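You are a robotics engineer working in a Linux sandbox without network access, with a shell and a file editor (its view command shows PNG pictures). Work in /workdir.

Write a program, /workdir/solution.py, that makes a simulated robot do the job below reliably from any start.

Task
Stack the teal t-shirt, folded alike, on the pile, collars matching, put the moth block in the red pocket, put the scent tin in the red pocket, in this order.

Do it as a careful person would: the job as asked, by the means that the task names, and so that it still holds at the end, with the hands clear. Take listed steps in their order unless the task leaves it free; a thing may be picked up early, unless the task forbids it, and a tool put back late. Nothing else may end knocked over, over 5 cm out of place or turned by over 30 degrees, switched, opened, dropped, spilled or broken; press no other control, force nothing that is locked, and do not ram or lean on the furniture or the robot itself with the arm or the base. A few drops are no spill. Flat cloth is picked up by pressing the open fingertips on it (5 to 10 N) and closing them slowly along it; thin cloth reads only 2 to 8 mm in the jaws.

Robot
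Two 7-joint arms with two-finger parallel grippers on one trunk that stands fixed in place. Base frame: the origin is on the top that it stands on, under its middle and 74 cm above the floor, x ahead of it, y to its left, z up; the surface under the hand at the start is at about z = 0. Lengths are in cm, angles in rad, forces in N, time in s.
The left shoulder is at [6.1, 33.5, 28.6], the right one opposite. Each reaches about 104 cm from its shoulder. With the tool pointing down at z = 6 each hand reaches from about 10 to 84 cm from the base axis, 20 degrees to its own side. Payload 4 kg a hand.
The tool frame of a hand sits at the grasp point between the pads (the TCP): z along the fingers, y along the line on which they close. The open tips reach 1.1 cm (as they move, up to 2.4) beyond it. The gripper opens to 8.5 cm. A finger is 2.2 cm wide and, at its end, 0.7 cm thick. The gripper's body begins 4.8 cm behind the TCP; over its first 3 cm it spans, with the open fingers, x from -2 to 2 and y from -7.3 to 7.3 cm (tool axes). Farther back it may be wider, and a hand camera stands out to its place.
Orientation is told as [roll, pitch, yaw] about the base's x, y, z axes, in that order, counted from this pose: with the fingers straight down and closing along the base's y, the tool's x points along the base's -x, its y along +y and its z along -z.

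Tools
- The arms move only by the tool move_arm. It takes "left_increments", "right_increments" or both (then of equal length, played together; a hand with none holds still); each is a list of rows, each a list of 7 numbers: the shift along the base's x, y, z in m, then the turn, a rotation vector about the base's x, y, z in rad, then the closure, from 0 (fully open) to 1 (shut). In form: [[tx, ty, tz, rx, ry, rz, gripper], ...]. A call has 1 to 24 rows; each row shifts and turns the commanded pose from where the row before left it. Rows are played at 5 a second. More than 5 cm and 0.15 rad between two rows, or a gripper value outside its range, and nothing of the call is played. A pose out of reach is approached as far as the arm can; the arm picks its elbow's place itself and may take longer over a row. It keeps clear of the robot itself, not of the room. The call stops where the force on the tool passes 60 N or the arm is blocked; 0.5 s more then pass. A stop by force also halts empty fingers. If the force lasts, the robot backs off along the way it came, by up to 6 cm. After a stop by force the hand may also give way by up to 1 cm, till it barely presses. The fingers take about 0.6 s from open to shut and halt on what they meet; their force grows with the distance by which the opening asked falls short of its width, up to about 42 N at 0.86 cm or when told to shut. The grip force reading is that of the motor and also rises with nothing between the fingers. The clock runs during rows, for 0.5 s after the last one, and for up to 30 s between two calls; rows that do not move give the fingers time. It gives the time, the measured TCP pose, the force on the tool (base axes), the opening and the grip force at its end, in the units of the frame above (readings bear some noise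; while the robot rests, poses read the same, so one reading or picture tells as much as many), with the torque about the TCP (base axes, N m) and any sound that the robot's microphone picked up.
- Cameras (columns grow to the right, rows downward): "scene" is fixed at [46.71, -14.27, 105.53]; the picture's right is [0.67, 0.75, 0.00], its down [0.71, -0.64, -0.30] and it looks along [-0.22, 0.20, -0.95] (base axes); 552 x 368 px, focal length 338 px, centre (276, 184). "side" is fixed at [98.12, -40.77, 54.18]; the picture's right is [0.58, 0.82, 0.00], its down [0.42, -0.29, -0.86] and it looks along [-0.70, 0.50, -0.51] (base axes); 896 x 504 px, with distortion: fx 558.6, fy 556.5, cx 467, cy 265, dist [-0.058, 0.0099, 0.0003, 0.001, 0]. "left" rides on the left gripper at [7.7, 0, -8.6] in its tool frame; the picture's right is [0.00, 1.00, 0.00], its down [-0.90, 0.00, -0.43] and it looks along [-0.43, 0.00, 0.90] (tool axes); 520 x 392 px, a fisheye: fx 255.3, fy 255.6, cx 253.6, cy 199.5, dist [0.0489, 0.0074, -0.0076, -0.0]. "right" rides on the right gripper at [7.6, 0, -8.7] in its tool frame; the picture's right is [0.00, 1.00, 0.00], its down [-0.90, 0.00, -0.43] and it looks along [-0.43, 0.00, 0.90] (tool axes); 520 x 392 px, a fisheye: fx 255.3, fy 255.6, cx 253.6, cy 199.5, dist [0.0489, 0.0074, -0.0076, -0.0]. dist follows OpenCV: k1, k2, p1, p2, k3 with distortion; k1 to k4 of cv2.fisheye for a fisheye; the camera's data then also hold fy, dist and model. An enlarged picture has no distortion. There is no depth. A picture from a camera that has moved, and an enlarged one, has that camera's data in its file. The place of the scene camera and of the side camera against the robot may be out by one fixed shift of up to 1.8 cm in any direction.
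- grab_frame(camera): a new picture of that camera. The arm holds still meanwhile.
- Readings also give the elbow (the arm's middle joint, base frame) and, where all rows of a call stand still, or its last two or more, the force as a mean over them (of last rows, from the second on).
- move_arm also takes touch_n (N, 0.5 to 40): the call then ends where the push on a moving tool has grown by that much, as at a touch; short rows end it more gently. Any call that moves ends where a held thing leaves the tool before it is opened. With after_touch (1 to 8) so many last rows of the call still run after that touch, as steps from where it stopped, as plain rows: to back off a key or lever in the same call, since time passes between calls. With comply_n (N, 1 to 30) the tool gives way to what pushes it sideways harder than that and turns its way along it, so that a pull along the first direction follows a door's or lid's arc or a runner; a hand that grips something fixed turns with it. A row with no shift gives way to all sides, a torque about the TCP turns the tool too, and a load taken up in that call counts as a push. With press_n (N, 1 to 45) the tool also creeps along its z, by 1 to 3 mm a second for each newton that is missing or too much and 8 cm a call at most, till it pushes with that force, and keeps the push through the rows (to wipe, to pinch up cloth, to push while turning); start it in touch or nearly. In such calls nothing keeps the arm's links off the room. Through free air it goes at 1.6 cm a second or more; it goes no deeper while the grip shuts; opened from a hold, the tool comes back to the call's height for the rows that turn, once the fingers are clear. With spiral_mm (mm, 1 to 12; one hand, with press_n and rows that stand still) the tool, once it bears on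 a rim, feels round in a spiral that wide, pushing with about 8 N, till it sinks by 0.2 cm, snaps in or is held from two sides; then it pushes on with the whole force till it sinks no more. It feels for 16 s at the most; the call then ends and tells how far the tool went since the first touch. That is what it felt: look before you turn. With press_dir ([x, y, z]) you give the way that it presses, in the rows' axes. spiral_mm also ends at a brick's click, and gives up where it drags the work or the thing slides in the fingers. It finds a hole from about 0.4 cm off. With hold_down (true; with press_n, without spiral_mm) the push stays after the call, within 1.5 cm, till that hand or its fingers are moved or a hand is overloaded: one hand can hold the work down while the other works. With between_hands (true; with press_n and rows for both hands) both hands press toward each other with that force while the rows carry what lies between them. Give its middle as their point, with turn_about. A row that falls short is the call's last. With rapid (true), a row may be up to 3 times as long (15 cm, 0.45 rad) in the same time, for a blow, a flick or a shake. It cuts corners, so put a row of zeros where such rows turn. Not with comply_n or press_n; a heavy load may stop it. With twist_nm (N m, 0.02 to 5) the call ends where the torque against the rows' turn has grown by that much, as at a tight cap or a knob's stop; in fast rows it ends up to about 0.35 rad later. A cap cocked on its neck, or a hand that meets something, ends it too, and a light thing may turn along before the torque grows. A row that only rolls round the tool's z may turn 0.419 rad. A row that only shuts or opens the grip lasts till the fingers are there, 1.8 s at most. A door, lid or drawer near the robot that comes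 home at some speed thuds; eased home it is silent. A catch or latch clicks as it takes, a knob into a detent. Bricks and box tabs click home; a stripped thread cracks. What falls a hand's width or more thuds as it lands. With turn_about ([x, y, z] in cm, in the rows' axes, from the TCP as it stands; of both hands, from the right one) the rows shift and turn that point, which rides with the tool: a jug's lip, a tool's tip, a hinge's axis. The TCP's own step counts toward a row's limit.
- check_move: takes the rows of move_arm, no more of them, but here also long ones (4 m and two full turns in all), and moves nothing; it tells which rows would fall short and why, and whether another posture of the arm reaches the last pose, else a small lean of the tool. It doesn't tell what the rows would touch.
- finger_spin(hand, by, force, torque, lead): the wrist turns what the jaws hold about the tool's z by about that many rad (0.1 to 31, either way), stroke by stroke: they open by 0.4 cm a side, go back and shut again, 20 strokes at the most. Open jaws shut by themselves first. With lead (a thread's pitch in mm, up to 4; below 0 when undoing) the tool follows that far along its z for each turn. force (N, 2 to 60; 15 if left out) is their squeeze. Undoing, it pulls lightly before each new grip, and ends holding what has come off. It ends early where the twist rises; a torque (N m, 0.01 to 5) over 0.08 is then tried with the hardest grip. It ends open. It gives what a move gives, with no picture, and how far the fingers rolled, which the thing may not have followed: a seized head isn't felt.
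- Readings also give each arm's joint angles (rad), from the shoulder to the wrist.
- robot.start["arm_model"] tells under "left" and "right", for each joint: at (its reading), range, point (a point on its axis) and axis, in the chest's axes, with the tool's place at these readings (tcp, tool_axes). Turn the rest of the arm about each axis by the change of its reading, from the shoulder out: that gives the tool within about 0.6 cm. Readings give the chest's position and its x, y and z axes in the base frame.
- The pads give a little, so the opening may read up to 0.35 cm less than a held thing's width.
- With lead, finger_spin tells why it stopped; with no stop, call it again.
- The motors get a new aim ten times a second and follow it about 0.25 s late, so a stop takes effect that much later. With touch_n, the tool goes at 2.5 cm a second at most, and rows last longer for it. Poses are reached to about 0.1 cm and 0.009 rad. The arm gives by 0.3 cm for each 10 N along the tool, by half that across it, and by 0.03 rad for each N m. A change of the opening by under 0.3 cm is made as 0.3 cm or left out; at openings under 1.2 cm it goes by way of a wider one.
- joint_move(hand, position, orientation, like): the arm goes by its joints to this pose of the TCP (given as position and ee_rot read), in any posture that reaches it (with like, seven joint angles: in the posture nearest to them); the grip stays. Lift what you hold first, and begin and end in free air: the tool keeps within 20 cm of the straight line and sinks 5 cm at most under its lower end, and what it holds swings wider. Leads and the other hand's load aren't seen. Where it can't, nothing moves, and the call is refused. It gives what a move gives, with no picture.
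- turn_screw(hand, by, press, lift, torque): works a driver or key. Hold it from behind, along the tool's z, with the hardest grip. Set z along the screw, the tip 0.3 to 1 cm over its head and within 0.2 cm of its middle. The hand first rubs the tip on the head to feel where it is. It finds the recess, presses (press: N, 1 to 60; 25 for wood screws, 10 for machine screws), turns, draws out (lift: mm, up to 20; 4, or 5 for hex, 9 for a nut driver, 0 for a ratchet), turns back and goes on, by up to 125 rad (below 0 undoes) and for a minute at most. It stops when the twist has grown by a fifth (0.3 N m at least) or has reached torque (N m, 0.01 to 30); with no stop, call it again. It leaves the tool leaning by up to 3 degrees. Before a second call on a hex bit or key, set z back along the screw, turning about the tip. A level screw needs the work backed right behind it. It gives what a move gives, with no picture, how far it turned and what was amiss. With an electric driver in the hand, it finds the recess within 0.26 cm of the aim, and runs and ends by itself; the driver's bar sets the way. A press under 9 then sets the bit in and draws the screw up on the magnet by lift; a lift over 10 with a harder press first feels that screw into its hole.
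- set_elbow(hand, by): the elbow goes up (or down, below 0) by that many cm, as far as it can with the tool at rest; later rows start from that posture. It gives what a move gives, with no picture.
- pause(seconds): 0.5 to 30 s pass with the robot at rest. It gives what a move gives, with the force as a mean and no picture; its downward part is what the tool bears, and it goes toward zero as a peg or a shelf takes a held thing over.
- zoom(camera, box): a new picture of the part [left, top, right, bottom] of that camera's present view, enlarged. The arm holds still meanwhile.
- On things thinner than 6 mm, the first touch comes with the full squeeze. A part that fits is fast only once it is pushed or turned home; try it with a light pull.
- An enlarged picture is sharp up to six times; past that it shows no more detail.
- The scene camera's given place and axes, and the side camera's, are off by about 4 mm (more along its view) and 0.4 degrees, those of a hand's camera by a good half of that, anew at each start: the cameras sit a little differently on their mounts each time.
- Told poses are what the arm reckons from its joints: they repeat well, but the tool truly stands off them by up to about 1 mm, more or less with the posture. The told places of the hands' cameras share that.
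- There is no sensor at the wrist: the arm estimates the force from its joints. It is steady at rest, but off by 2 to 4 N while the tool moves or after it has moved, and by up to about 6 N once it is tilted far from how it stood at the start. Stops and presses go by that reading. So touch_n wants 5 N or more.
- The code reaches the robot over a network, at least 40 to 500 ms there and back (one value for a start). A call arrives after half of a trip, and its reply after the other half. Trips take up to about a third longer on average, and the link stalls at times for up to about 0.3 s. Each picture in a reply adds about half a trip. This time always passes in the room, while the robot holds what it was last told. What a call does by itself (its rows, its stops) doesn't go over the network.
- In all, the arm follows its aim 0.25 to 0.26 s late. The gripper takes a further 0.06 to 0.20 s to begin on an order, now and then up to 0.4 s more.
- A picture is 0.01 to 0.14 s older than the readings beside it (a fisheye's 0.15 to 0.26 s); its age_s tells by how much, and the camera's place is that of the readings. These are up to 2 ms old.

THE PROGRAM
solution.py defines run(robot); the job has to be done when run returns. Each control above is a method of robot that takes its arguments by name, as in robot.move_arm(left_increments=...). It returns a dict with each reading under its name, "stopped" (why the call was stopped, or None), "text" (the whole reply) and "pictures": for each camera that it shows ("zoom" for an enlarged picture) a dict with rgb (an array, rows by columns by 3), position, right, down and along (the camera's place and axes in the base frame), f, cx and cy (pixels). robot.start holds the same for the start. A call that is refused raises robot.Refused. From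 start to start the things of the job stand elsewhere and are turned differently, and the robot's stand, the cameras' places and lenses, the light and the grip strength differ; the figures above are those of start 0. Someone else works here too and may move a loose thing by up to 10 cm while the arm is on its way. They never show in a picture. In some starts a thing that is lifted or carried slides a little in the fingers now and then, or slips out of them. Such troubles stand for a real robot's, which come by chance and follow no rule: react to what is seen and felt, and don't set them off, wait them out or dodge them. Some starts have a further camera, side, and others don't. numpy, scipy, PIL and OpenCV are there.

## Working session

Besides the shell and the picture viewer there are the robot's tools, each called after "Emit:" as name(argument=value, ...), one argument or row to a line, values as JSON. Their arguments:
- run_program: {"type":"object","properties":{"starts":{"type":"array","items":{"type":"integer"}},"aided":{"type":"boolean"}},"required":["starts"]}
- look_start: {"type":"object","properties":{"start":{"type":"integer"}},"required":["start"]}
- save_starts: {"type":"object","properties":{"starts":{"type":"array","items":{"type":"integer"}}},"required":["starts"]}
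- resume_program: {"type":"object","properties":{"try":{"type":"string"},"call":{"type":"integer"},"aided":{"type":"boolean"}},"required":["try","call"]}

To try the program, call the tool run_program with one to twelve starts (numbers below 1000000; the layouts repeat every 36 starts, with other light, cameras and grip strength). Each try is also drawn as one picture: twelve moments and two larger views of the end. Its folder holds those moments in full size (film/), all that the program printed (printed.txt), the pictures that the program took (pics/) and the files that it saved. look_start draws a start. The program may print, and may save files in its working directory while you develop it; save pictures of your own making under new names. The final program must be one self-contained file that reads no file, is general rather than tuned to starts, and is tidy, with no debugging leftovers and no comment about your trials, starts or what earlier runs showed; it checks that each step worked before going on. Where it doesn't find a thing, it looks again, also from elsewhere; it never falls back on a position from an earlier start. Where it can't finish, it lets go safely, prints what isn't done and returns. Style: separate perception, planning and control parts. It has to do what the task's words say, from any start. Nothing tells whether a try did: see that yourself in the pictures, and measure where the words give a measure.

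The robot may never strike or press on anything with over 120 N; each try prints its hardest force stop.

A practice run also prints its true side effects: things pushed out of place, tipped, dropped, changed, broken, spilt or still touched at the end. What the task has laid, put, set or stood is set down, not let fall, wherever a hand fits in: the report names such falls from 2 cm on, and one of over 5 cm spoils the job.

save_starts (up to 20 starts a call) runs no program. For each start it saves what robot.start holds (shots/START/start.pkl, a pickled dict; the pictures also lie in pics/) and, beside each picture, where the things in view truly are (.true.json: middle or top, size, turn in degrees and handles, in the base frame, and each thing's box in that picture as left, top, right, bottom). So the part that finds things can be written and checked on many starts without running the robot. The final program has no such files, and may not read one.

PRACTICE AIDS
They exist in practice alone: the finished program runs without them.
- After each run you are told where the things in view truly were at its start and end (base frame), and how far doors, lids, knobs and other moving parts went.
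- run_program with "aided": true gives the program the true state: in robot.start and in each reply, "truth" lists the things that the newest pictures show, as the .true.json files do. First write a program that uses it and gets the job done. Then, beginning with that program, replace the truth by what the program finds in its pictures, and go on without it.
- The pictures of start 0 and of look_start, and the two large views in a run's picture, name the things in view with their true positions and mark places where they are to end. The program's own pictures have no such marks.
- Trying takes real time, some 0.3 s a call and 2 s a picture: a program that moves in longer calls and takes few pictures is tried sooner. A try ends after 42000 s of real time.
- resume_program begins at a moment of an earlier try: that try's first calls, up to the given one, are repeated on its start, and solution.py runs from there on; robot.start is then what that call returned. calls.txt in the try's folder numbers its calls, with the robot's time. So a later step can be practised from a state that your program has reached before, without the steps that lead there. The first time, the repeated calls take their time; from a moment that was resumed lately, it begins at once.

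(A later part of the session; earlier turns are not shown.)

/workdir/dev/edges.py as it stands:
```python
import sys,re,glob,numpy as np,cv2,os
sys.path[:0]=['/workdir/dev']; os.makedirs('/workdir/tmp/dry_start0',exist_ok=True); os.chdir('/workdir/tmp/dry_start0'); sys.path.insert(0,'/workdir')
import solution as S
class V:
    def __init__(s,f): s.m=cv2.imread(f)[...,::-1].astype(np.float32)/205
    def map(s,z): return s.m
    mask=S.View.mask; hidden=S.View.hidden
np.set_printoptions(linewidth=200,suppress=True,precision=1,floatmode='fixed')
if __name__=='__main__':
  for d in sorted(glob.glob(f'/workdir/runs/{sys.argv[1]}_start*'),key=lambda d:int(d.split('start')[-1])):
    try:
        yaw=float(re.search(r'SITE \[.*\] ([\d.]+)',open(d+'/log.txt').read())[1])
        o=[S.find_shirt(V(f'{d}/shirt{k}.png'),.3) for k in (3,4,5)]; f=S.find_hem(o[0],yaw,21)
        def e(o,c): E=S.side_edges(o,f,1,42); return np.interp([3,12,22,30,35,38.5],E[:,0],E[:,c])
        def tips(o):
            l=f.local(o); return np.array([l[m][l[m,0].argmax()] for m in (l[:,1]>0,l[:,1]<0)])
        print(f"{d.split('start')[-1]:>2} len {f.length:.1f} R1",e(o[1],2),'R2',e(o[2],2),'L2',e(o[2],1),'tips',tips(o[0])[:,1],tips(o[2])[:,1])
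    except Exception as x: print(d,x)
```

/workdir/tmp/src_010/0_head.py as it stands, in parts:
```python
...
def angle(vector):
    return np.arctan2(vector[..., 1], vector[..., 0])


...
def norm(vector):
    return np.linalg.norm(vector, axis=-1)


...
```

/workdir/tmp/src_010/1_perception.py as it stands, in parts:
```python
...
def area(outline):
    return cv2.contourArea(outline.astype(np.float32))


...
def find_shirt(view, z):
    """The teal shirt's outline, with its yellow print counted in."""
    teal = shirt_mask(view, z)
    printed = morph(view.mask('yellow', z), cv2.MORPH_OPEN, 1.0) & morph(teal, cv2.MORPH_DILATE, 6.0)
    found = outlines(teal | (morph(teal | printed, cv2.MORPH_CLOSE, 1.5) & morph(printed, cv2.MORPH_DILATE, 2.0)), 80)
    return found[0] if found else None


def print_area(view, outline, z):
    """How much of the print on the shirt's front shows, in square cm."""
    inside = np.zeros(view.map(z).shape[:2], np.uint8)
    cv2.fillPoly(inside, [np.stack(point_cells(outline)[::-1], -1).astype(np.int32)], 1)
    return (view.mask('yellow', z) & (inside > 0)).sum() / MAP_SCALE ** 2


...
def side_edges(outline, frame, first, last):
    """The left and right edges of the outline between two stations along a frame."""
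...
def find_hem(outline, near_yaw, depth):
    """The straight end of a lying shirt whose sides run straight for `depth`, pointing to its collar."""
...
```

View /workdir/tmp/m1.png

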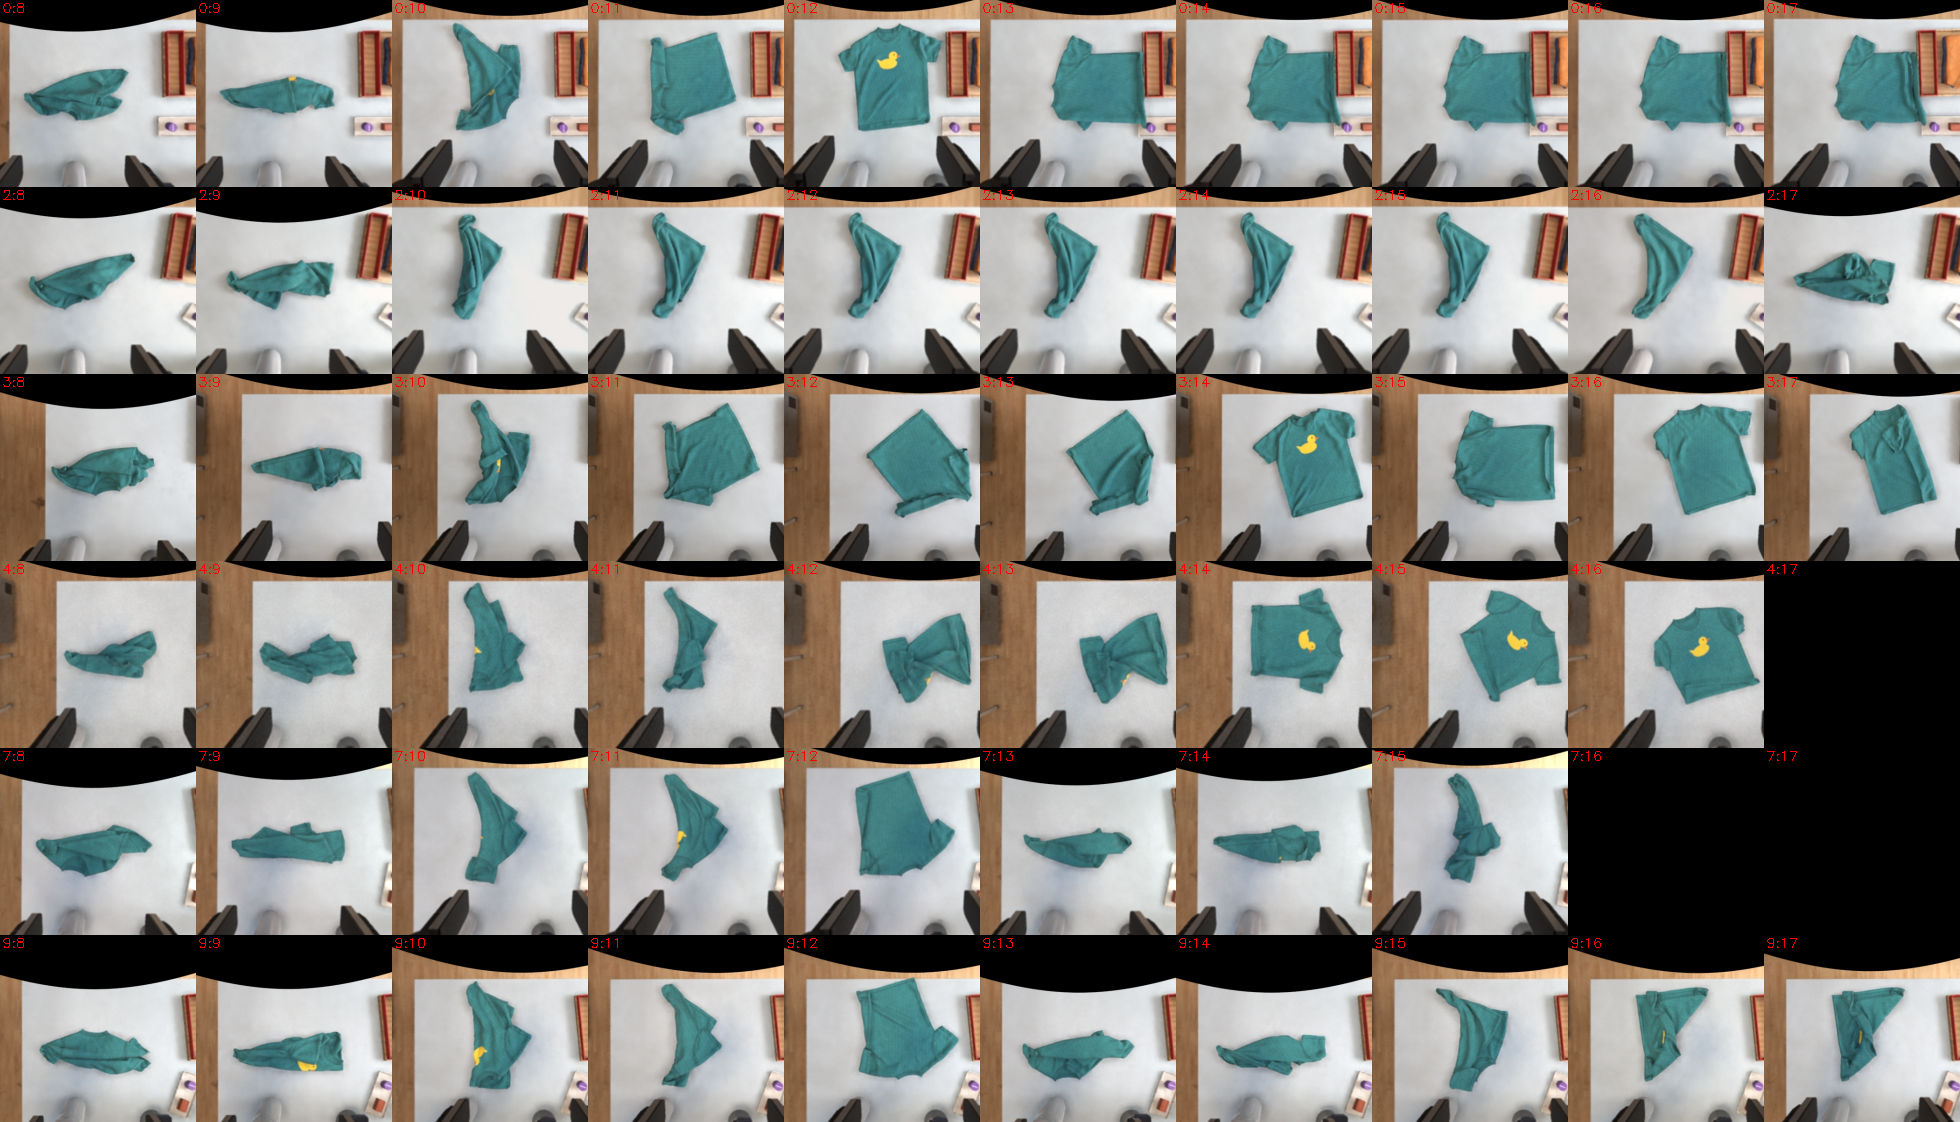

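View /workdir/tmp/m2.png

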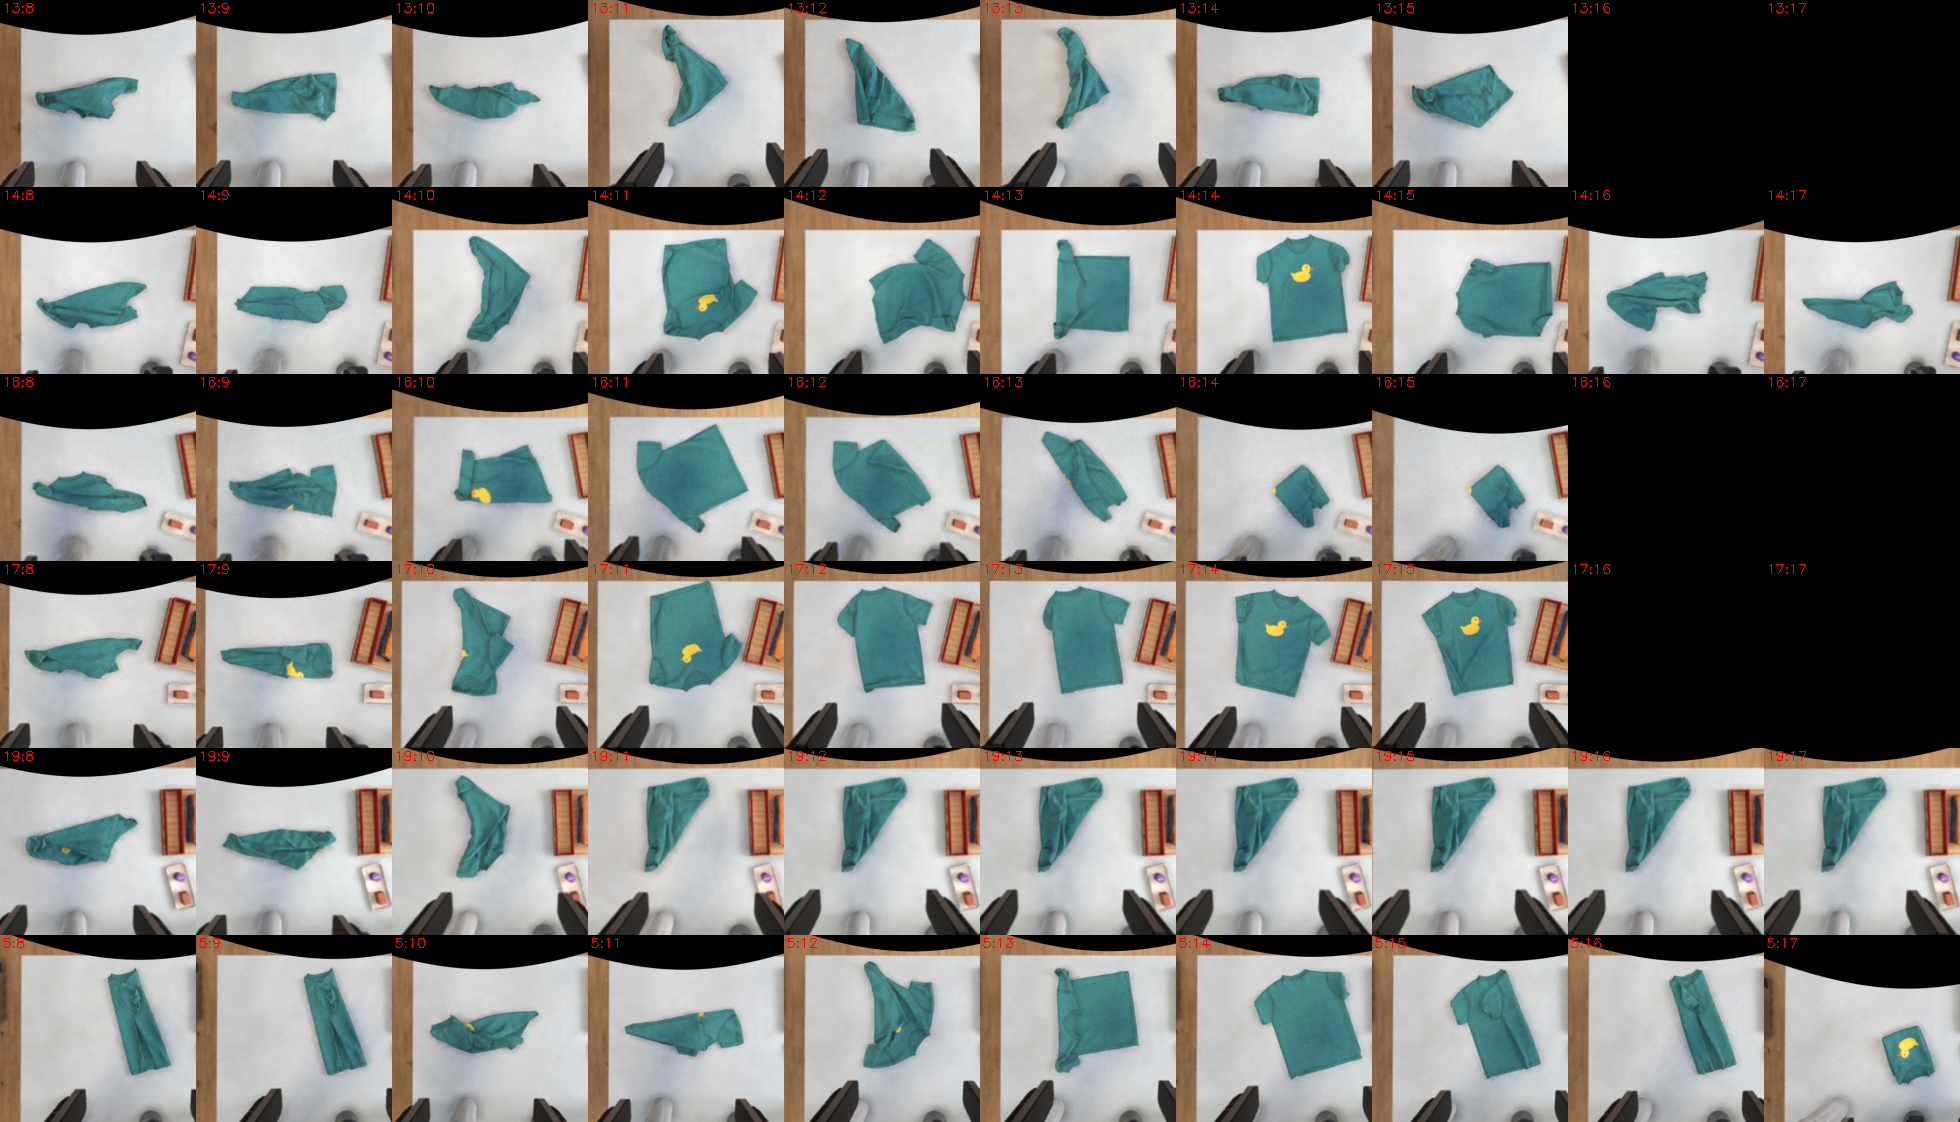

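```bash
cd /workdir; for s in 19 2; do echo "=== $s"; awk '/^SHIRT 1[01] /{f=1} /^SHIRT 13 /{f=0} f' runs/010_start$s/log.txt | grep -v grab_frame | grep -v "zoom" | cut -c1-330 | head -42; done; tail -22 runs/010_start19/log.txt | cut -c1-300
```

```text
=== 19
SHIRT 10 None None
#198 [6574s] swing<take_cloth<shake_out joint_move real 23 sim 9.2   | r [26.5 16.6 20.4] w 7.0 g 0.0 F [1.3 -0.2 -0.3] q [1.3 0.6 0.3 1.3 -0.2 1.2 -2.7]
#199 [6593s] swing<take_cloth<shake_out joint_move real 20 sim 7.0   | l [53.7 16.4 20.4] w 8.48 g 0.2 F [0.1 0.2 1.7] q [0.3 0.6 -0.0 1.5 0.0 1.1 1.7]
#200 [6608s] take_cloth<shake_out<open_up move_arm real 14 sim 5.2   | l [53.7 16.4 12.4] w 4.0 g 0.0 F [0.8 -0.5 1.3] q [-0.3 1.1 -1.4 1.5 1.1 1.4 0.9] | r [26.4 30.5 12.4] w 4.0 g 0.1 F [0.0 -0.4 -1.0] q [1.4 1.0 0.3 0.8 -0.2 1.4 -2.8]
#203 [6632s] pinch<take_cloth<shake_out move_arm real 20 sim 2.7   | l [53.7 16.4 3.2] w 4.0 g 0.0 F [1.0 0.6 1.4] q [-0.3 1.5 -1.6 1.6 1.5 1.6 0.7] | r [26.5 30.6 3.2] w 4.0 g 0.0 F [0.2 0.1 -0.3] q [1.3 1.1 0.1 0.9 -0.1 1.2 -2.8]
#204 [6740s] pinch<take_cloth<shake_out move_arm real 108 sim 2.4   | l [53.4 16.8 2.9] w 0.39 g 23.5 F [1.1 -0.4 7.5] q [-0.3 1.5 -1.6 1.6 1.5 1.6 0.7] | r [27.2 30.9 2.8] w 0.53 g 16.2 F [1.1 -1.6 8.5] q [1.3 1.1 0.1 0.8 -0.1 1.2 -2.8]
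#205 [6924s] carry<shake_out<open_up move_arm real 184 sim 3.6   | l [59.7 -5.5 44.0] w 0.36 g 23.7 F [-1.6 0.9 0.1] q [0.4 0.8 -1.3 0.5 1.0 1.7 0.7] | r [31.4 -6.3 43.8] w 0.53 g 16.1 F [0.9 0.5 -1.5] q [0.9 0.1 0.1 1.3 -0.0 1.7 -1.9]
#206 [6956s] carry<stretch<shake_out move_arm real 32 sim 0.8   | l [60.0 -5.5 44.0] w 0.36 g 23.9 F [-2.1 -0.4 0.4] q [0.4 0.8 -1.2 0.5 1.0 1.7 0.7] | r [31.1 -6.2 43.8] w 0.53 g 15.8 F [1.1 -0.5 -1.0] q [0.9 0.1 0.1 1.3 -0.0 1.7 -1.9]
#207 [6981s] carry<stretch<shake_out move_arm real 25 sim 0.8   | l [60.4 -5.4 44.0] w 0.36 g 23.9 F [-3.1 -0.7 0.0] q [0.4 0.8 -1.2 0.5 1.0 1.7 0.7] | r [30.7 -6.2 43.8] w 0.53 g 16.2 F [2.1 0.1 -0.3] q [0.9 0.1 0.1 1.3 -0.0 1.7 -1.9]
#208 [7006s] carry<stretch<shake_out move_arm real 25 sim 0.8   | l [60.8 -5.4 44.1] w 0.36 g 23.6 F [-2.6 -0.7 -0.2] q [0.4 0.8 -1.3 0.5 1.0 1.7 0.7] | r [30.3 -6.2 43.8] w 0.53 g 16.5 F [2.4 -0.6 -0.4] q [0.9 0.1 0.1 1.3 -0.0 1.7 -1.9]
#209 [7032s] carry<stretch<shake_out move_arm real 26 sim 0.7   | l [61.1 -5.4 44.0] w 0.36 g 23.9 F [-4.9 -1.5 1.1] q [0.4 0.8 -1.2 0.5 1.0 1.7 0.7] | r [29.9 -6.2 43.8] w 0.53 g 16.6 F [4.1 -0.4 -1.6] q [0.9 0.1 0.1 1.3 -0.0 1.7 -2.0]
HOOK hoisted
#211 [7156s] carry<shake_out<open_up move_arm real 119 sim 3.2   | l [61.5 35.0 5.4] w 0.36 g 23.5 F [-1.6 -0.1 1.7] q [-0.6 1.2 -1.2 1.4 1.2 1.3 0.8] | r [30.4 34.0 5.4] w 0.53 g 16.0 F [2.7 1.5 -0.1] q [1.1 1.0 -0.0 1.2 -0.2 0.7 -2.2]
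#212 [7212s] release<drop_at_end<shake_out move_arm real 56 sim 2.1   | l [61.5 35.1 12.5] w 7.08 g 0.1 F [1.0 0.6 -0.6] q [-0.6 1.1 -1.3 1.3 1.1 1.4 0.9] | r [30.3 34.0 12.3] w 7.0 g 0.1 F [-0.2 0.6 -0.5] q [1.1 0.9 -0.0 1.1 -0.2 0.8 -2.2]
#213 [7226s] rise<look_down<see_shirt move_arm real 13 sim 0.8   | l [61.5 35.1 14.4] w 7.08 g 0.1 F [0.5 1.1 -0.8] q [-0.6 1.1 -1.3 1.3 1.0 1.4 0.9] | r [30.3 34.0 14.2] w 7.0 g 0.2 F [1.3 -0.1 -1.5] q [1.2 0.9 -0.0 1.1 -0.2 0.9 -2.2]
#214 [7246s] swing<park<look_down joint_move real 20 sim 7.6   | r [32.7 -36.0 38.4] w 7.0 g 0.0 F [1.4 0.6 -0.3] q [-0.3 -0.2 -0.1 1.8 -0.0 1.4 0.2]
#215 [7249s] look_down<see_shirt<_see_shirt move_arm real 3 sim 1.3   | l [61.5 35.1 15.3] w 8.51 g 0.1 F [0.9 0.1 0.1] q [-0.6 1.1 -1.3 1.3 1.0 1.5 0.9]
#216 [7264s] swing<look_down<see_shirt joint_move real 14 sim 4.7   | l [40.7 16.0 46.4] w 8.51 g 0.1 F [-0.5 0.9 -0.4] q [0.5 0.1 0.1 1.2 0.0 1.7 -0.5]
PACKET None
SHIRT 11 None None
#218 [7280s] swing<take_cloth<shake_out joint_move real 14 sim 5.2   | r [29.0 23.8 20.3] w 7.0 g 0.0 F [0.1 0.4 -1.0] q [1.3 0.7 0.3 1.2 -0.2 1.1 0.2]
#219 joint_move ['swing', 'take_cloth', 'shake_out'] REFUSED it found no way there; nothing moved
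#220 [7291s] swing<take_cloth<shake_out move_arm real 11 sim 3.8   | l [64.6 15.6 20.3] w 4.0 g 0.1 F [-0.1 0.7 0.9] q [0.2 0.8 -0.2 1.0 0.2 1.4 1.7]
#221 [7300s] take_cloth<shake_out<open_up move_arm real 9 sim 2.9   | l [64.6 15.5 14.4] w 4.0 g 0.0 F [-0.2 0.2 0.3] q [-0.1 1.0 -1.0 1.1 0.8 1.4 1.4] | r [28.9 30.7 16.4] w 4.79 g 0.1 F [2.5 0.8 -0.7] q [1.3 0.9 0.3 1.0 -0.2 1.2 0.2]
    ! right hand out of reach, approached as far as the arm can: row 3 (row 3: the arm would meet the other arm; short by 4.0 cm and 0.0 rad)
#224 [7309s] pinch<take_cloth<shake_out move_arm real 5 sim 1.6   | l [64.5 15.6 11.6] w 4.0 g 0.1 F [0.3 0.8 0.3] q [-0.1 1.1 -0.9 1.1 0.8 1.3 1.4] | r [28.9 30.7 16.4] w 4.0 g 0.0 F [2.8 0.7 -0.8] q [1.3 0.9 0.3 1.0 -0.2 1.2 0.2]
    ! right hand out of reach, approached as far as the arm can: row 1 (row 1: the arm would meet the other arm; short by 3.7 cm and 0.017 rad)
#225 [7313s] let_go<put_shirt_down<fold_and_stack move_arm real 4 sim 1.4   | l [64.5 15.6 11.6] w 5.52 g 0.1 F [0.2 0.8 0.2] q [-0.1 1.1 -0.9 1.1 0.8 1.3 1.4] | r [28.9 30.7 16.4] w 5.52 g 0.1 F [2.9 0.7 -0.8] q [1.3 0.9 0.3 1.0 -0.2 1.2 0.2]
#226 [7316s] rise<let_go<put_shirt_down move_arm real 3 sim 0.7   | l [64.5 15.5 13.7] w 5.52 g 0.2 F [1.4 2.2 -0.3] q [-0.1 1.0 -0.9 1.1 0.8 1.4 1.4] | r [28.9 30.7 17.4] w 5.52 g 0.0 F [2.0 1.2 -1.3] q [1.3 0.9 0.3 0.9 -0.3 1.2 0.2]
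    ! left hand out of reach, approached as far as the arm can: row 1 (row 1: the arm would meet the other arm; short by 1.3 cm and 0.0 rad)
#227 [7332s] swing<park<look_down joint_move real 15 sim 4.9   | r [32.7 -36.0 38.4] w 5.52 g 0.1 F [1.0 0.3 -1.6] q [-0.3 -0.2 -0.1 1.8 -0.0 1.4 0.2]
#228 [7335s] look_down<see_shirt<_see_shirt move_arm real 4 sim 1.3   | l [64.5 15.5 14.8] w 8.51 g 0.1 F [0.7 -0.1 -0.6] q [-0.1 1.0 -0.9 1.1 0.8 1.4 1.4]
#229 [7350s] swing<look_down<see_shirt joint_move real 15 sim 5.3   | l [42.0 26.3 46.4] w 8.51 g 0.1 F [1.2 0.1 1.2] q [0.2 0.1 -0.0 1.3 0.0 1.7 -0.2]
PACKET None
SHIRT 12 None None
#231 [7366s] swing<take_cloth<shake_out joint_move real 14 sim 5.1   | r [28.7 23.8 20.3] w 5.52 g 0.0 F [0.2 0.3 -1.3] q [1.3 0.7 0.3 1.2 -0.2 1.1 0.2]
#232 joint_move ['swing', 'take_cloth', 'shake_out'] REFUSED it found no way there; nothing moved
#233 [7378s] swing<take_cloth<shake_out move_arm real 11 sim 3.7   | l [64.4 15.1 20.4] w 4.0 g 0.1 F [0.1 0.6 -0.3] q [0.2 0.8 -0.3 1.0 0.2 1.4 1.7]
#234 [7388s] take_cloth<shake_out<open_up move_arm real 10 sim 3.4   | l [64.4 15.1 14.4] w 4.0 g 0.0 F [0.5 0.7 1.0] q [-0.1 1.1 -1.1 1.0 0.9 1.4 1.3] | r [28.7 30.8 16.4] w 4.4 g 0.0 F [0.1 0.4 -0.3] q [1.3 0.9 0.3 1.0 -0.2 1.2 0.2]
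    ! right hand out of reach, approached as far as the arm can: row 3 (row 3: the arm would meet the other arm; short by 4.0 cm and 0.0 rad)
#237 [7396s] pinch<take_cloth<shake_out move_arm real 4 sim 1.8   | l [64.4 15.1 13.6] w 4.0 g 0.2 F [1.7 0.7 -0.2] q [-0.1 1.1 -1.1 1.1 0.9 1.4 1.3] | r [28.6 31.2 15.4] w 4.0 g 0.1 F [1.0 -0.1 -0.3] q [1.3 0.9 0.3 1.0 -0.2 1.1 0.2]
    ! left hand out of reach, approached as far as the arm can: row 1 (row 1: the arm would meet the other arm; short by 2.0 cm and 0.0 rad)
=== 2
SHIRT 10 None None
#201 [7365s] swing<take_cloth<shake_out joint_move real 24 sim 9.2   | r [24.8 18.8 20.3] w 7.04 g 0.0 F [-0.6 -0.7 -0.6] q [1.4 0.7 0.3 1.3 -0.2 1.2 -2.7]
#202 [7384s] swing<take_cloth<shake_out joint_move real 19 sim 6.1   | l [65.8 31.2 20.4] w 8.48 g 0.0 F [1.3 0.2 -0.7] q [0.1 0.8 0.3 1.1 -0.2 1.3 1.7]
#203 [7400s] take_cloth<shake_out<open_up move_arm real 16 sim 5.4   | l [65.8 31.2 12.4] w 4.0 g 0.1 F [2.3 0.3 -1.3] q [-0.4 1.2 -1.3 1.1 1.1 1.5 1.0] | r [24.9 32.8 12.4] w 4.04 g 0.1 F [-0.7 -2.1 -0.7] q [1.4 1.1 0.3 0.6 -0.2 1.4 -2.8]
#206 [7420s] pinch<take_cloth<shake_out move_arm real 17 sim 1.4   | l [65.8 31.2 3.1] w 4.0 g 0.0 F [-0.7 -1.4 -1.1] q [-0.5 1.4 -1.4 1.2 1.3 1.5 0.9] | r [24.9 32.9 3.3] w 4.04 g 0.2 F [-1.7 -1.6 -0.5] q [1.4 1.2 0.2 0.7 -0.2 1.2 -2.8]
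#207 [7541s] pinch<take_cloth<shake_out move_arm real 120 sim 2.9   | l [65.4 31.4 2.7] w 0.36 g 34.7 F [0.2 -3.1 6.1] q [-0.5 1.4 -1.4 1.2 1.3 1.4 0.9] | r [25.5 33.3 2.8] w 0.44 g 34.6 F [0.2 -3.0 7.2] q [1.4 1.2 0.2 0.7 -0.2 1.2 -2.8]
#208 [7694s] carry<shake_out<open_up move_arm real 154 sim 4.3   | l [64.4 -7.2 43.7] w 0.36 g 34.5 F [0.1 -0.5 -2.9] q [0.3 0.9 -1.5 0.6 1.3 1.6 0.6] | r [26.4 -8.0 43.6] w 0.44 g 34.6 F [0.0 0.1 -1.8] q [1.2 0.0 0.3 1.4 -0.0 1.7 -2.4]
#209 [7750s] carry<stretch<shake_out move_arm real 56 sim 1.6   | l [64.8 -7.2 43.7] w 0.36 g 34.7 F [0.5 -0.4 -2.1] q [0.3 0.9 -1.5 0.6 1.3 1.6 0.6] | r [26.0 -8.2 43.6] w 0.44 g 35.2 F [-0.2 -0.7 -3.1] q [1.2 0.0 0.3 1.4 -0.0 1.7 -2.4]
#210 [7784s] carry<stretch<shake_out move_arm real 34 sim 1.0   | l [65.1 -7.2 43.6] w 0.36 g 35.0 F [0.3 -0.7 -1.9] q [0.3 0.9 -1.5 0.5 1.3 1.6 0.7] | r [25.6 -8.2 43.7] w 0.44 g 34.7 F [-1.4 -0.9 -3.6] q [1.2 0.0 0.3 1.4 -0.0 1.7 -2.4]
#211 [7821s] carry<stretch<shake_out move_arm real 37 sim 0.9   | l [65.5 -7.2 43.7] w 0.36 g 34.6 F [-0.2 -0.1 -2.1] q [0.3 0.9 -1.5 0.5 1.3 1.6 0.7] | r [25.3 -8.1 43.7] w 0.44 g 34.9 F [-0.7 0.9 -2.0] q [1.2 0.0 0.3 1.4 -0.0 1.7 -2.4]
#212 [7901s] carry<stretch<shake_out move_arm real 80 sim 1.5   | l [66.0 -7.2 43.7] w 0.36 g 34.8 F [-1.2 0.4 -2.8] q [0.3 0.9 -1.5 0.5 1.3 1.6 0.7] | r [24.8 -8.1 43.6] w 0.44 g 35.0 F [0.0 -0.8 -1.7] q [1.2 -0.0 0.3 1.4 0.0 1.7 -2.5]
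#213 [7934s] carry<stretch<shake_out move_arm real 32 sim 0.8   | l [66.3 -7.2 43.8] w 0.36 g 34.9 F [-1.9 0.6 -2.4] q [0.3 0.9 -1.5 0.5 1.3 1.6 0.7] | r [24.4 -8.2 43.6] w 0.44 g 35.4 F [-0.5 -0.7 -2.6] q [1.2 -0.0 0.3 1.5 0.0 1.7 -2.5]
#214 [7968s] carry<stretch<shake_out move_arm real 34 sim 0.8   | l [66.8 -7.2 43.7] w 0.36 g 35.1 F [-1.1 0.7 -1.7] q [0.3 0.9 -1.5 0.5 1.3 1.6 0.7] | r [24.0 -8.2 43.7] w 0.44 g 34.9 F [1.0 -0.5 -1.8] q [1.2 -0.0 0.3 1.5 0.0 1.7 -2.5]
#215 [8003s] carry<stretch<shake_out move_arm real 35 sim 0.8   | l [67.1 -7.2 43.7] w 0.36 g 34.3 F [-0.9 0.2 -2.8] q [0.3 0.9 -1.5 0.5 1.3 1.6 0.7] | r [23.6 -8.2 43.7] w 0.44 g 35.2 F [0.7 -2.0 -2.5] q [1.2 -0.0 0.3 1.5 0.0 1.7 -2.5]
#216 [8034s] carry<stretch<shake_out move_arm real 32 sim 0.7   | l [67.5 -7.2 43.7] w 0.36 g 35.4 F [-1.6 -0.2 -3.3] q [0.3 0.9 -1.5 0.5 1.3 1.6 0.7] | r [23.3 -8.1 43.6] w 0.44 g 35.1 F [1.6 -1.5 -1.4] q [1.2 -0.0 0.3 1.5 0.0 1.7 -2.5]
#217 [8063s] carry<stretch<shake_out move_arm real 29 sim 1.0   | l [67.8 -7.1 43.7] w 0.36 g 34.9 F [-1.1 -0.2 -2.9] q [0.3 0.9 -1.5 0.5 1.3 1.5 0.7] | r [22.8 -8.1 43.6] w 0.44 g 34.8 F [1.6 -0.6 -1.6] q [1.3 -0.0 0.3 1.5 0.0 1.7 -2.5]
HOOK hoisted
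#219 [8170s] carry<shake_out<open_up move_arm real 103 sim 3.3   | l [64.9 33.1 5.3] w 0.36 g 34.8 F [2.5 -0.6 -0.6] q [-0.5 1.4 -1.4 1.3 1.3 1.5 0.8] | r [26.8 32.1 5.3] w 0.44 g 34.9 F [-1.7 -1.6 0.1] q [1.3 0.9 0.1 1.3 -0.4 0.6 -2.5]
#220 [8245s] release<drop_at_end<shake_out move_arm real 75 sim 2.8   | l [64.9 33.0 12.4] w 7.08 g 0.1 F [2.2 0.3 0.1] q [-0.5 1.3 -1.5 1.2 1.2 1.6 0.9] | r [26.8 32.0 12.3] w 7.04 g 0.0 F [-0.6 -2.2 -2.3] q [1.3 0.8 0.1 1.3 -0.3 0.8 -2.5]
#221 [8248s] rise<look_down<see_shirt move_arm real 3 sim 0.8   | l [64.9 33.1 14.4] w 7.08 g 0.0 F [1.6 1.5 -1.1] q [-0.5 1.2 -1.5 1.2 1.2 1.6 0.9] | r [26.8 32.0 14.2] w 7.04 g 0.0 F [-2.5 -1.0 -1.5] q [1.3 0.8 0.2 1.2 -0.3 0.8 -2.5]
#222 [8267s] swing<park<look_down joint_move real 19 sim 8.6   | r [32.7 -36.0 38.4] w 7.04 g 0.0 F [-1.0 -0.7 -2.3] q [-0.3 -0.2 -0.1 1.8 -0.0 1.4 0.2]
#223 [8270s] look_down<see_shirt<_see_shirt move_arm real 3 sim 1.3   | l [64.9 33.1 15.4] w 8.53 g 0.1 F [2.2 0.5 -1.4] q [-0.5 1.2 -1.5 1.1 1.2 1.6 0.9]
#224 [8283s] swing<look_down<see_shirt joint_move real 13 sim 4.9   | l [40.7 14.0 46.4] w 8.53 g 0.0 F [1.1 -0.4 -1.2] q [0.5 0.1 -0.0 1.2 0.1 1.7 -0.5]
#226 [8291s] swing<look_down<see_shirt joint_move real 6 sim 1.9   | l [41.0 26.1 46.4] w 8.53 g 0.1 F [0.6 -0.2 -0.8] q [0.3 0.0 0.1 1.3 0.0 1.7 -0.2]
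PACKET None
SHIRT 11 None None
#228 [8317s] swing<take_cloth<shake_out joint_move real 24 sim 9.2   | r [25.4 18.3 20.4] w 7.04 g 0.1 F [-1.2 -1.3 -1.9] q [1.4 0.7 0.3 1.3 -0.2 1.2 -2.7]
#229 [8335s] swing<take_cloth<shake_out joint_move real 18 sim 6.3   | l [53.2 16.4 20.4] w 8.53 g 0.1 F [1.0 -1.5 -0.7] q [0.3 0.5 -0.0 1.5 0.0 1.1 1.7]
#230 [8346s] take_cloth<shake_out<open_up move_arm real 11 sim 4.5   | l [53.2 16.4 12.4] w 4.04 g 0.0 F [0.8 0.7 -0.1] q [-0.3 1.0 -1.2 1.6 0.9 1.2 1.0] | r [25.4 29.2 14.2] w 4.04 g 0.1 F [-1.2 -0.3 -1.2] q [1.4 1.0 0.3 0.9 -0.2 1.3 -2.8]
    ! right hand out of reach, approached as far as the arm can: row 4 (row 4: the arm would meet the other arm; short by 3.7 cm and 0.0 rad)
#233 [8354s] pinch<take_cloth<shake_out move_arm real 5 sim 2.2   | l [53.2 16.4 6.1] w 4.04 g 0.0 F [-0.4 -0.6 -0.1] q [-0.3 1.3 -1.4 1.6 1.3 1.4 0.8] | r [25.4 30.5 9.5] w 4.04 g 0.0 F [-0.8 -1.0 -2.1] q [1.4 1.0 0.3 0.8 -0.2 1.3 -2.8]
    ! right hand out of reach, approached as far as the arm can: row 2 (row 2: the arm would meet the other arm; short by 2.8 cm and 0.0 rad)
#234 [8358s] let_go<put_shirt_down<fold_and_stack move_arm real 4 sim 1.4   | l [53.2 16.4 6.2] w 5.55 g 0.2 F [-0.5 -1.1 0.0] q [-0.3 1.3 -1.4 1.6 1.3 1.4 0.8] | r [25.4 30.5 9.5] w 5.55 g 0.1 F [-1.0 -0.9 -1.7] q [1.4 1.0 0.3 0.8 -0.2 1.3 -2.8]
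#235 [8363s] rise<let_go<put_shirt_down move_arm real 5 sim 1.9   | l [53.1 16.4 18.3] w 5.55 g 0.0 F [1.4 -0.5 -0.2] q [-0.3 1.1 -1.5 1.5 1.1 1.6 0.9] | r [25.3 30.5 18.4] w 5.55 g 0.0 F [-0.8 -1.6 -1.9] q [1.4 1.0 0.3 0.7 -0.2 1.5 -2.8]
#236 [8389s] swing<park<look_down joint_move real 26 sim 9.3   | r [32.7 -36.0 38.4] w 5.55 g 0.0 F [-1.1 0.0 -0.7] q [-0.3 -0.2 -0.1 1.8 -0.0 1.4 0.2]
#237 [8392s] look_down<see_shirt<_see_shirt move_arm real 3 sim 1.3   | l [53.2 16.4 19.3] w 8.53 g 0.1 F [1.7 -0.6 -1.6] q [-0.3 1.1 -1.5 1.5 1.1 1.6 0.9]
#238 [8406s] swing<look_down<see_shirt joint_move real 13 sim 4.7   | l [41.0 25.9 46.4] w 8.53 g 0.0 F [1.2 -0.1 0.2] q [0.2 0.0 -0.0 1.3 0.0 1.7 -0.2]
PACKET None
SHIRT 12 None None
#240 [8432s] swing<take_cloth<shake_out joint_move real 24 sim 9.3   | r [25.4 18.4 20.4] w 5.55 g 0.0 F [-0.4 -1.8 -0.8] q [1.4 0.7 0.3 1.3 -0.2 1.2 -2.7]
#241 [8450s] swing<take_cloth<shake_out joint_move real 18 sim 7.1   | l [53.4 16.4 20.4] w 8.53 g 0.2 F [0.4 0.0 1.1] q [0.3 0.5 -0.0 1.5 0.0 1.1 1.7]
#242 [8461s] take_cloth<shake_out<open_up move_arm real 10 sim 3.7   | l [53.3 16.5 12.3] w 4.04 g 0.0 F [0.7 0.0 0.6] q [-0.2 0.9 -1.1 1.6 0.9 1.2 1.0] | r [25.4 28.8 14.4] w 3.96 g 0.1 F [0.2 -1.3 -1.5] q [1.4 1.0 0.3 0.9 -0.2 1.3 -2.8]
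    raise Trouble('the t-shirt could not be folded')
<run_path>.Trouble: the t-shirt could not be folded

During handling of the above exception, another exception occurred:

Traceback (most recent call last):
  File "solution.py", line 1440, in run
    try: _run(_Spy(robot))
         ~~~~^^^^^^^^^^^^^
  File "solution.py", line 1343, in run
    job.arms.let_go()
    ~~~~~~~~~~~~~~~^^
  File "solution.py", line 942, in let_go
    self.rise(16)
    ~~~~~~~~~^^^^
  File "solution.py", line 887, in rise
    self.follow(low)
    ~~~~~~~~~~~^^^^^
  File "solution.py", line 877, in follow
    raise Trouble(f'a move was stopped: {self.reading["stopped"]}')
<run_path>.Trouble: a move was stopped: stopped in row 1 (left hand): the arm was blocked (arm near the other arm); the commanded pose is now the measured one
```

```bash
cd /workdir; grep -m1 "'teal t-shirt': {" runs/010_start3/log.txt | cut -c1-900; cat > dev/grips.py <<'E'
import sys,re,glob,ast,numpy as np
for d in sorted(glob.glob(f'/workdir/runs/{sys.argv[1]}_start*'),key=lambda d:int(d.split('start')[-1])):
    T=None; S=None; out=[]; done=True
    for l in open(d+'/log.txt'):
        if "'teal t-shirt': {" in l: T=ast.literal_eval(l[l.index("{'teal"):])['teal t-shirt']
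        if l.startswith('SHIRT'): k=int(l.split()[1]); S=T; done=False; out.append(f"| {k}:{int(T['lies_open']*100)}%")
        m=re.match(r'#\d+ \[\d+s\] pinch<(take_cloth<)?(\w+)',l)
        if m and not done and re.search(r' w 0\.',l):
            done=True; s=m[2][:5]
            for h,x,y in re.findall(r'\| ([lr]) \[([-\d.]+) ([-\d.]+)',l):
                P=np.array(S['own_corners']+[S['neck']])[:,:2]; D=np.linalg.norm(P-[float(x),float(y)],axis=1); s+=f" {h}({float(x):.0f},{float(y):.0f}){'abcdn'[D.argmin()]}{D.min():.0f}"
            if m[2][:4] in('shak','fetc','lay_','turn') and k>6: out.append(s)
    print(d.split('start')[-1],' '.join(out[6:]))
E
python3 dev/grips.py 010
```

```text
#3 [33s] look<look_down<survey grab_frame real 2 {'camera': 'right'} {'teal t-shirt': {'centre': [47.1, 30.6, 3.2], 'corners': [[36.7, 23.3, 0.8], [45.1, 20.0, 0.2], [55.1, 39.8, 0.3], [49.7, 41.6, 0.4]], 'top_z': 11.1, 'own_corners': [[44.8, 38.3, 0.1], [47.3, 31.4, 0.1], [38.6, 23.6, 0.1], [53.3, 37.8, 0.1]], 'lies_open': 0.21, 'neck': [46.8, 22.0, 0.5]}, 'moth block': {'centre': [21.4, -38.2, 1.5], 'yaw': 15.0}, 'scent tin': {'centre': [23.7, -46.9, 1.6], 'yaw': 15.0}}
0 | 7:22% fetch l(42,18)c1 | 8:44% fetch l(48,12)a3 | 9:35% shake l(40,52)a2 r(36,8)c2 | 10:56% shake l(58,13)d1 r(30,21)n8 | 11:75% lay_f l(64,11)a3 r(38,4)b2 | 12:93% turn_ l(27,31)a4 r(30,5)b2 | 13:79% | 14:76% | 15:76% | 16:76% | 17:73% | 18:74% | 19:74% lay_f l(28,-2)b1 r(56,2)a0 | 20:89% | 21:64% fetch l(63,18)n5 | 22:46% fetch l(32,12)b3
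2 | 7:23% fetch l(42,16)c1 | 8:38% fetch l(48,10)a3 | 9:39% shake l(40,49)a3 r(45,9)c4 | 10:34% shake l(65,31)a3 r(26,33)c4 | 11:36% | 12:36% | 13:36% | 14:36% | 15:36% shake l(66,33)a2 r(26,33)c4 | 16:40% fetch l(53,13)b1 | 17:41% fetch l(46,11)d2 | 18:40% shake l(40,49)d1 r(31,9)c3
3 | 7:28% fetch l(42,8)c1 | 8:39% fetch l(41,1)a2 | 9:36% shake l(40,38)a2 r(43,-4)n5 | 10:45% shake l(52,8)d2 r(27,19)n5 | 11:77% lay_f l(57,30)d2 r(28,30)n6 | 12:80% | 13:68% lay_f l(46,25)a3 r(62,2)b2 | 14:93% turn_ l(21,13)a2 r(29,-13)b1 | 15:90% lay_f l(28,-11)b2 r(56,-10)a1 | 16:94% | 17:71% | 18:50% | 19:28%
4 | 7:23% fetch l(43,11)c1 | 8:28% fetch l(44,0)a6 | 9:35% shake l(41,35)a4 r(39,-2)n5 | 10:48% shake l(68,28)a2 r(30,11)c2 | 11:35% lay_f l(28,17)n1 r(52,12)b3 | 12:57% lay_f l(22,11)n1 r(29,-13)b2 | 13:59% shake l(55,-10)a2 r(29,-13)b2 | 14:83% lay_f l(33,30)b2 r(26,4)c2 | 15:83% lay_f l(48,24)a6 r(22,11)b2 | 16:81% fetch l(29,-15)b1
5 | 7:46% | 8:46% | 9:46% fetch l(61,16)n5 | 10:37% fetch l(46,4)a2 | 11:43% shake l(39,47)a2 r(35,1)c3 | 12:59% shake l(57,4)d2 r(26,21)c9 | 13:75% lay_f l(34,-1)b3 r(62,3)a3 | 14:94% | 15:70% | 16:48% | 17:26% | 18:24% fetch l(40,11)c2 | 19:35% fetch l(40,7)a3 | 20:38% shake l(39,46)a2 r(47,2)c2 | 21:55% shake l(58,7)d2 r(26,23)c7
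7 | 7:24% fetch l(40,9)c2 | 8:42% fetch l(39,2)a2 | 9:39% shake l(38,47)a3 r(36,4)c2 | 10:43% shake l(67,30)a3 r(24,23)n5 | 11:44% shake l(66,29)a2 r(45,8)d2 | 12:84% fetch l(45,-6)c2 | 13:32% fetch l(40,2)a1 | 14:34% shake l(40,46)a2 r(37,5)c3 | 15:37% lay_f l(25,24)c6 r(41,13)d3
9 | 7:22% fetch l(27,9)c1 | 8:41% fetch l(26,3)a2 | 9:39% shake l(29,47)a2 r(24,4)n7 | 10:52% shake l(57,30)a2 r(17,17)c3 | 11:39% shake l(56,30)a2 r(33,10)d2 | 12:82% fetch l(35,-8)c2 | 13:39% fetch l(32,1)a2 | 14:35% shake l(30,45)a2 r(30,3)c6 | 15:45% shake l(45,9)b1 r(15,24)c2 | 16:47% | 17:47%
13 | 7:31% fetch l(42,10)c1 | 8:31% fetch l(45,8)a3 | 9:41% fetch l(45,7)c2 | 10:32% shake l(41,47)c2 r(38,4)a3 | 11:38% shake l(66,30)c2 r(44,7)d1 | 12:42% shake l(61,37)c2 r(26,11)a3 | 13:30% fetch l(42,12)b3 | 14:37% fetch l(44,6)d3 | 15:46% shake l(41,46)d3 r(40,7)b3
14 | 7:24% fetch l(32,10)c1 | 8:40% fetch l(37,4)a2 | 9:38% shake l(30,45)a2 r(33,3)c1 | 10:45% shake l(41,8)d1 r(16,25)c2 | 11:82% lay_f l(55,8)a3 r(30,-2)d6 | 12:78% shake l(55,3)c3 r(20,-7)d3 | 13:69% lay_f l(20,3)a3 r(48,3)b2 | 14:92% turn_ l(16,21)a3 r(20,-6)b3 | 15:76% fetch l(27,27)n4 | 16:44% fetch l(40,7)a2 | 17:34% shake l(30,46)a2 r(27,4)c3 | 18:60% | 19:60%
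16 | 7:23% fetch l(28,13)c2 | 8:34% fetch l(24,5)a2 | 9:45% shake l(38,8)c3 r(22,8)n2 | 10:52% lay_f l(45,32)c3 r(47,8)b2 | 11:85% | 12:66% | 13:44% | 14:25% | 15:25%
17 | 7:22% fetch l(42,18)c2 | 8:35% fetch l(45,6)a2 | 9:36% shake l(40,52)a2 r(32,9)n4 | 10:52% shake l(55,17)b3 r(25,22)c3 | 11:90% lay_f l(63,36)b3 r(69,14)a3 | 12:83% lay_f l(26,28)b2 r(29,7)a3 | 13:81% shake l(61,3)d2 r(29,6)a3 | 14:88% lay_f l(30,37)a3 r(24,16)b3 | 15:87% lay_f l(25,27)a2 r(29,7)b3
19 | 7:25% fetch l(43,16)c2 | 8:41% fetch l(48,8)a2 | 9:34% shake l(39,50)a5 r(41,7)c2 | 10:41% shake l(53,17)b2 r(27,31)c1 | 11:44% | 12:44% | 13:44% | 14:44% | 15:44% | 16:44% | 17:44%
```

```bash
cd /workdir; cat > dev/hemset.py <<'E'
import sys,re,glob,ast,pickle,os,numpy as np
sys.path[:0]=['/workdir/dev']
from edges import S,V
out=[]
for d in sorted(glob.glob('/workdir/runs/0[01][0789]_start*')+glob.glob('/workdir/runs/01[1-9]_start*')):
    T=None
    for l in open(d+'/log.txt'):
        if "'teal t-shirt': {" in l: T=ast.literal_eval(l[l.index("{'teal"):])['teal t-shirt']
        if l.startswith('SHIRT') and T:
            k=int(l.split()[1]); f=f'{d}/shirt{k}.png'
            if os.path.exists(f):
                v=V(f); o=S.find_shirt(v,.3); out.append((d.split('/')[-1].replace('_start',':')+f':{k}',o,T,S.print_area(v,o,.3)))
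pickle.dump(out,open('/workdir/tmp/hemset.pkl','wb')); print(len(out))
P=[]
for n,o,T,p in out:
    if n.endswith(':3') and n[:3]=='010':
        a,b=np.array(T['own_corners'])[:2,:2]; y=S.angle(np.array(T['neck'][:2])-(a+b)/2); h=S.find_hem(o,y,21); E=S.side_edges(o,h,0.5,44)
        print(n,round(h.width,1),round(h.length,1),round(S.area(o)),np.interp([1,10,20,22,24,26,28,30,32,34,36,38,40,42],E[:,0],E[:,1]),np.interp([1,10,20,22,24,26,28,30,32,34,36,38,40,42],E[:,0],-E[:,2]))
E
python3 dev/hemset.py
```

```text
450
010:0:3 31.4 41.9 1344 [15.8 15.7 15.9 15.9 15.9 19.0 20.1 20.6 20.4 19.9 18.0 13.9  8.8 -4.0] [15.3 15.7 15.9 16.1 20.0 20.4 21.5 21.7 20.6 18.8 17.1 14.3  8.3  4.4]
010:13:3 31.7 42.8 1357 [15.6 15.8 15.9 16.0 16.1 18.3 19.3 19.0 20.0 20.2 19.1 15.7 11.1  6.3] [15.5 15.7 15.9 15.9 16.0 19.0 19.6 19.7 19.7 18.9 18.2 16.6 10.9  4.8]
010:14:3 31.5 42.9 1372 [16.0 15.8 15.8 16.0 16.1 18.0 19.4 20.1 20.3 19.2 17.9 15.6 11.5  7.2] [15.5 15.8 15.9 16.0 15.8 20.2 19.8 20.5 21.2 19.8 18.2 15.9 11.1  6.0]
010:16:3 31.5 41.8 1364 [15.4 15.8 15.8 15.7 16.0 20.4 21.5 22.5 23.4 20.6 17.3 13.1  8.7 -4.6] [15.8 15.8 15.9 16.0 16.1 20.0 21.5 22.7 21.6 20.2 18.7 14.9  8.9  4.9]
010:17:3 31.8 42.5 1373 [15.9 15.9 15.8 15.8 16.0 19.9 20.9 21.1 20.5 19.7 18.2 15.4 11.4  6.1] [15.7 15.9 16.0 16.0 16.1 18.1 18.7 21.0 21.0 20.6 18.8 16.2 11.0  6.0]
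010:19:3 31.8 42.7 1360 [15.7 15.9 15.8 15.9 15.8 18.5 18.9 19.4 19.7 19.2 18.9 16.1 11.1  6.6] [15.8 15.9 15.9 16.0 16.2 20.2 19.5 18.8 19.4 19.4 18.2 15.7 10.9  5.8]
010:2:3 31.5 42.3 1338 [15.7 15.8 15.8 15.9 15.9 17.7 18.8 20.2 20.1 19.3 18.3 15.3 11.4  5.8] [15.9 15.7 15.7 15.7 15.7 16.6 17.7 18.7 19.7 19.3 19.0 15.4 10.0  5.4]
010:3:3 31.8 43.3 1405 [15.5 15.9 16.0 16.1 16.2 18.8 19.5 20.3 20.8 20.6 20.0 16.7 12.7  7.5] [15.7 15.9 16.0 16.0 16.0 19.9 20.7 21.4 20.9 20.0 19.2 18.0 14.5  6.8]
010:4:3 31.8 42.7 1355 [15.7 15.9 15.8 15.9 16.0 18.9 18.8 21.2 20.8 19.9 18.5 15.5 11.2  6.5] [15.9 15.9 16.0 16.0 16.1 16.6 18.2 18.1 18.7 18.4 17.9 16.1 11.2  6.2]
010:5:3 31.9 42.6 1348 [15.8 16.0 15.9 15.9 15.9 18.2 19.0 19.3 20.0 19.6 18.9 15.6 11.1  6.8] [15.9 16.0 15.9 16.0 15.9 16.3 17.2 18.7 19.1 18.9 18.6 15.2 10.1  5.7]
010:7:3 31.5 43.2 1371 [15.8 15.7 15.8 16.0 15.9 19.7 19.8 19.7 19.9 20.2 19.4 16.8 12.8  8.1] [15.6 15.8 15.8 15.9 15.9 16.9 18.7 19.6 19.5 18.9 18.4 16.8 12.4  6.9]
010:9:3 31.9 42.8 1365 [16.0 16.0 15.8 15.9 16.0 17.1 18.1 18.8 19.0 18.9 17.9 14.7 10.4  6.4] [15.7 15.9 15.9 15.9 15.9 20.6 21.3 21.3 20.4 19.7 19.1 16.7 11.6  5.8]
```

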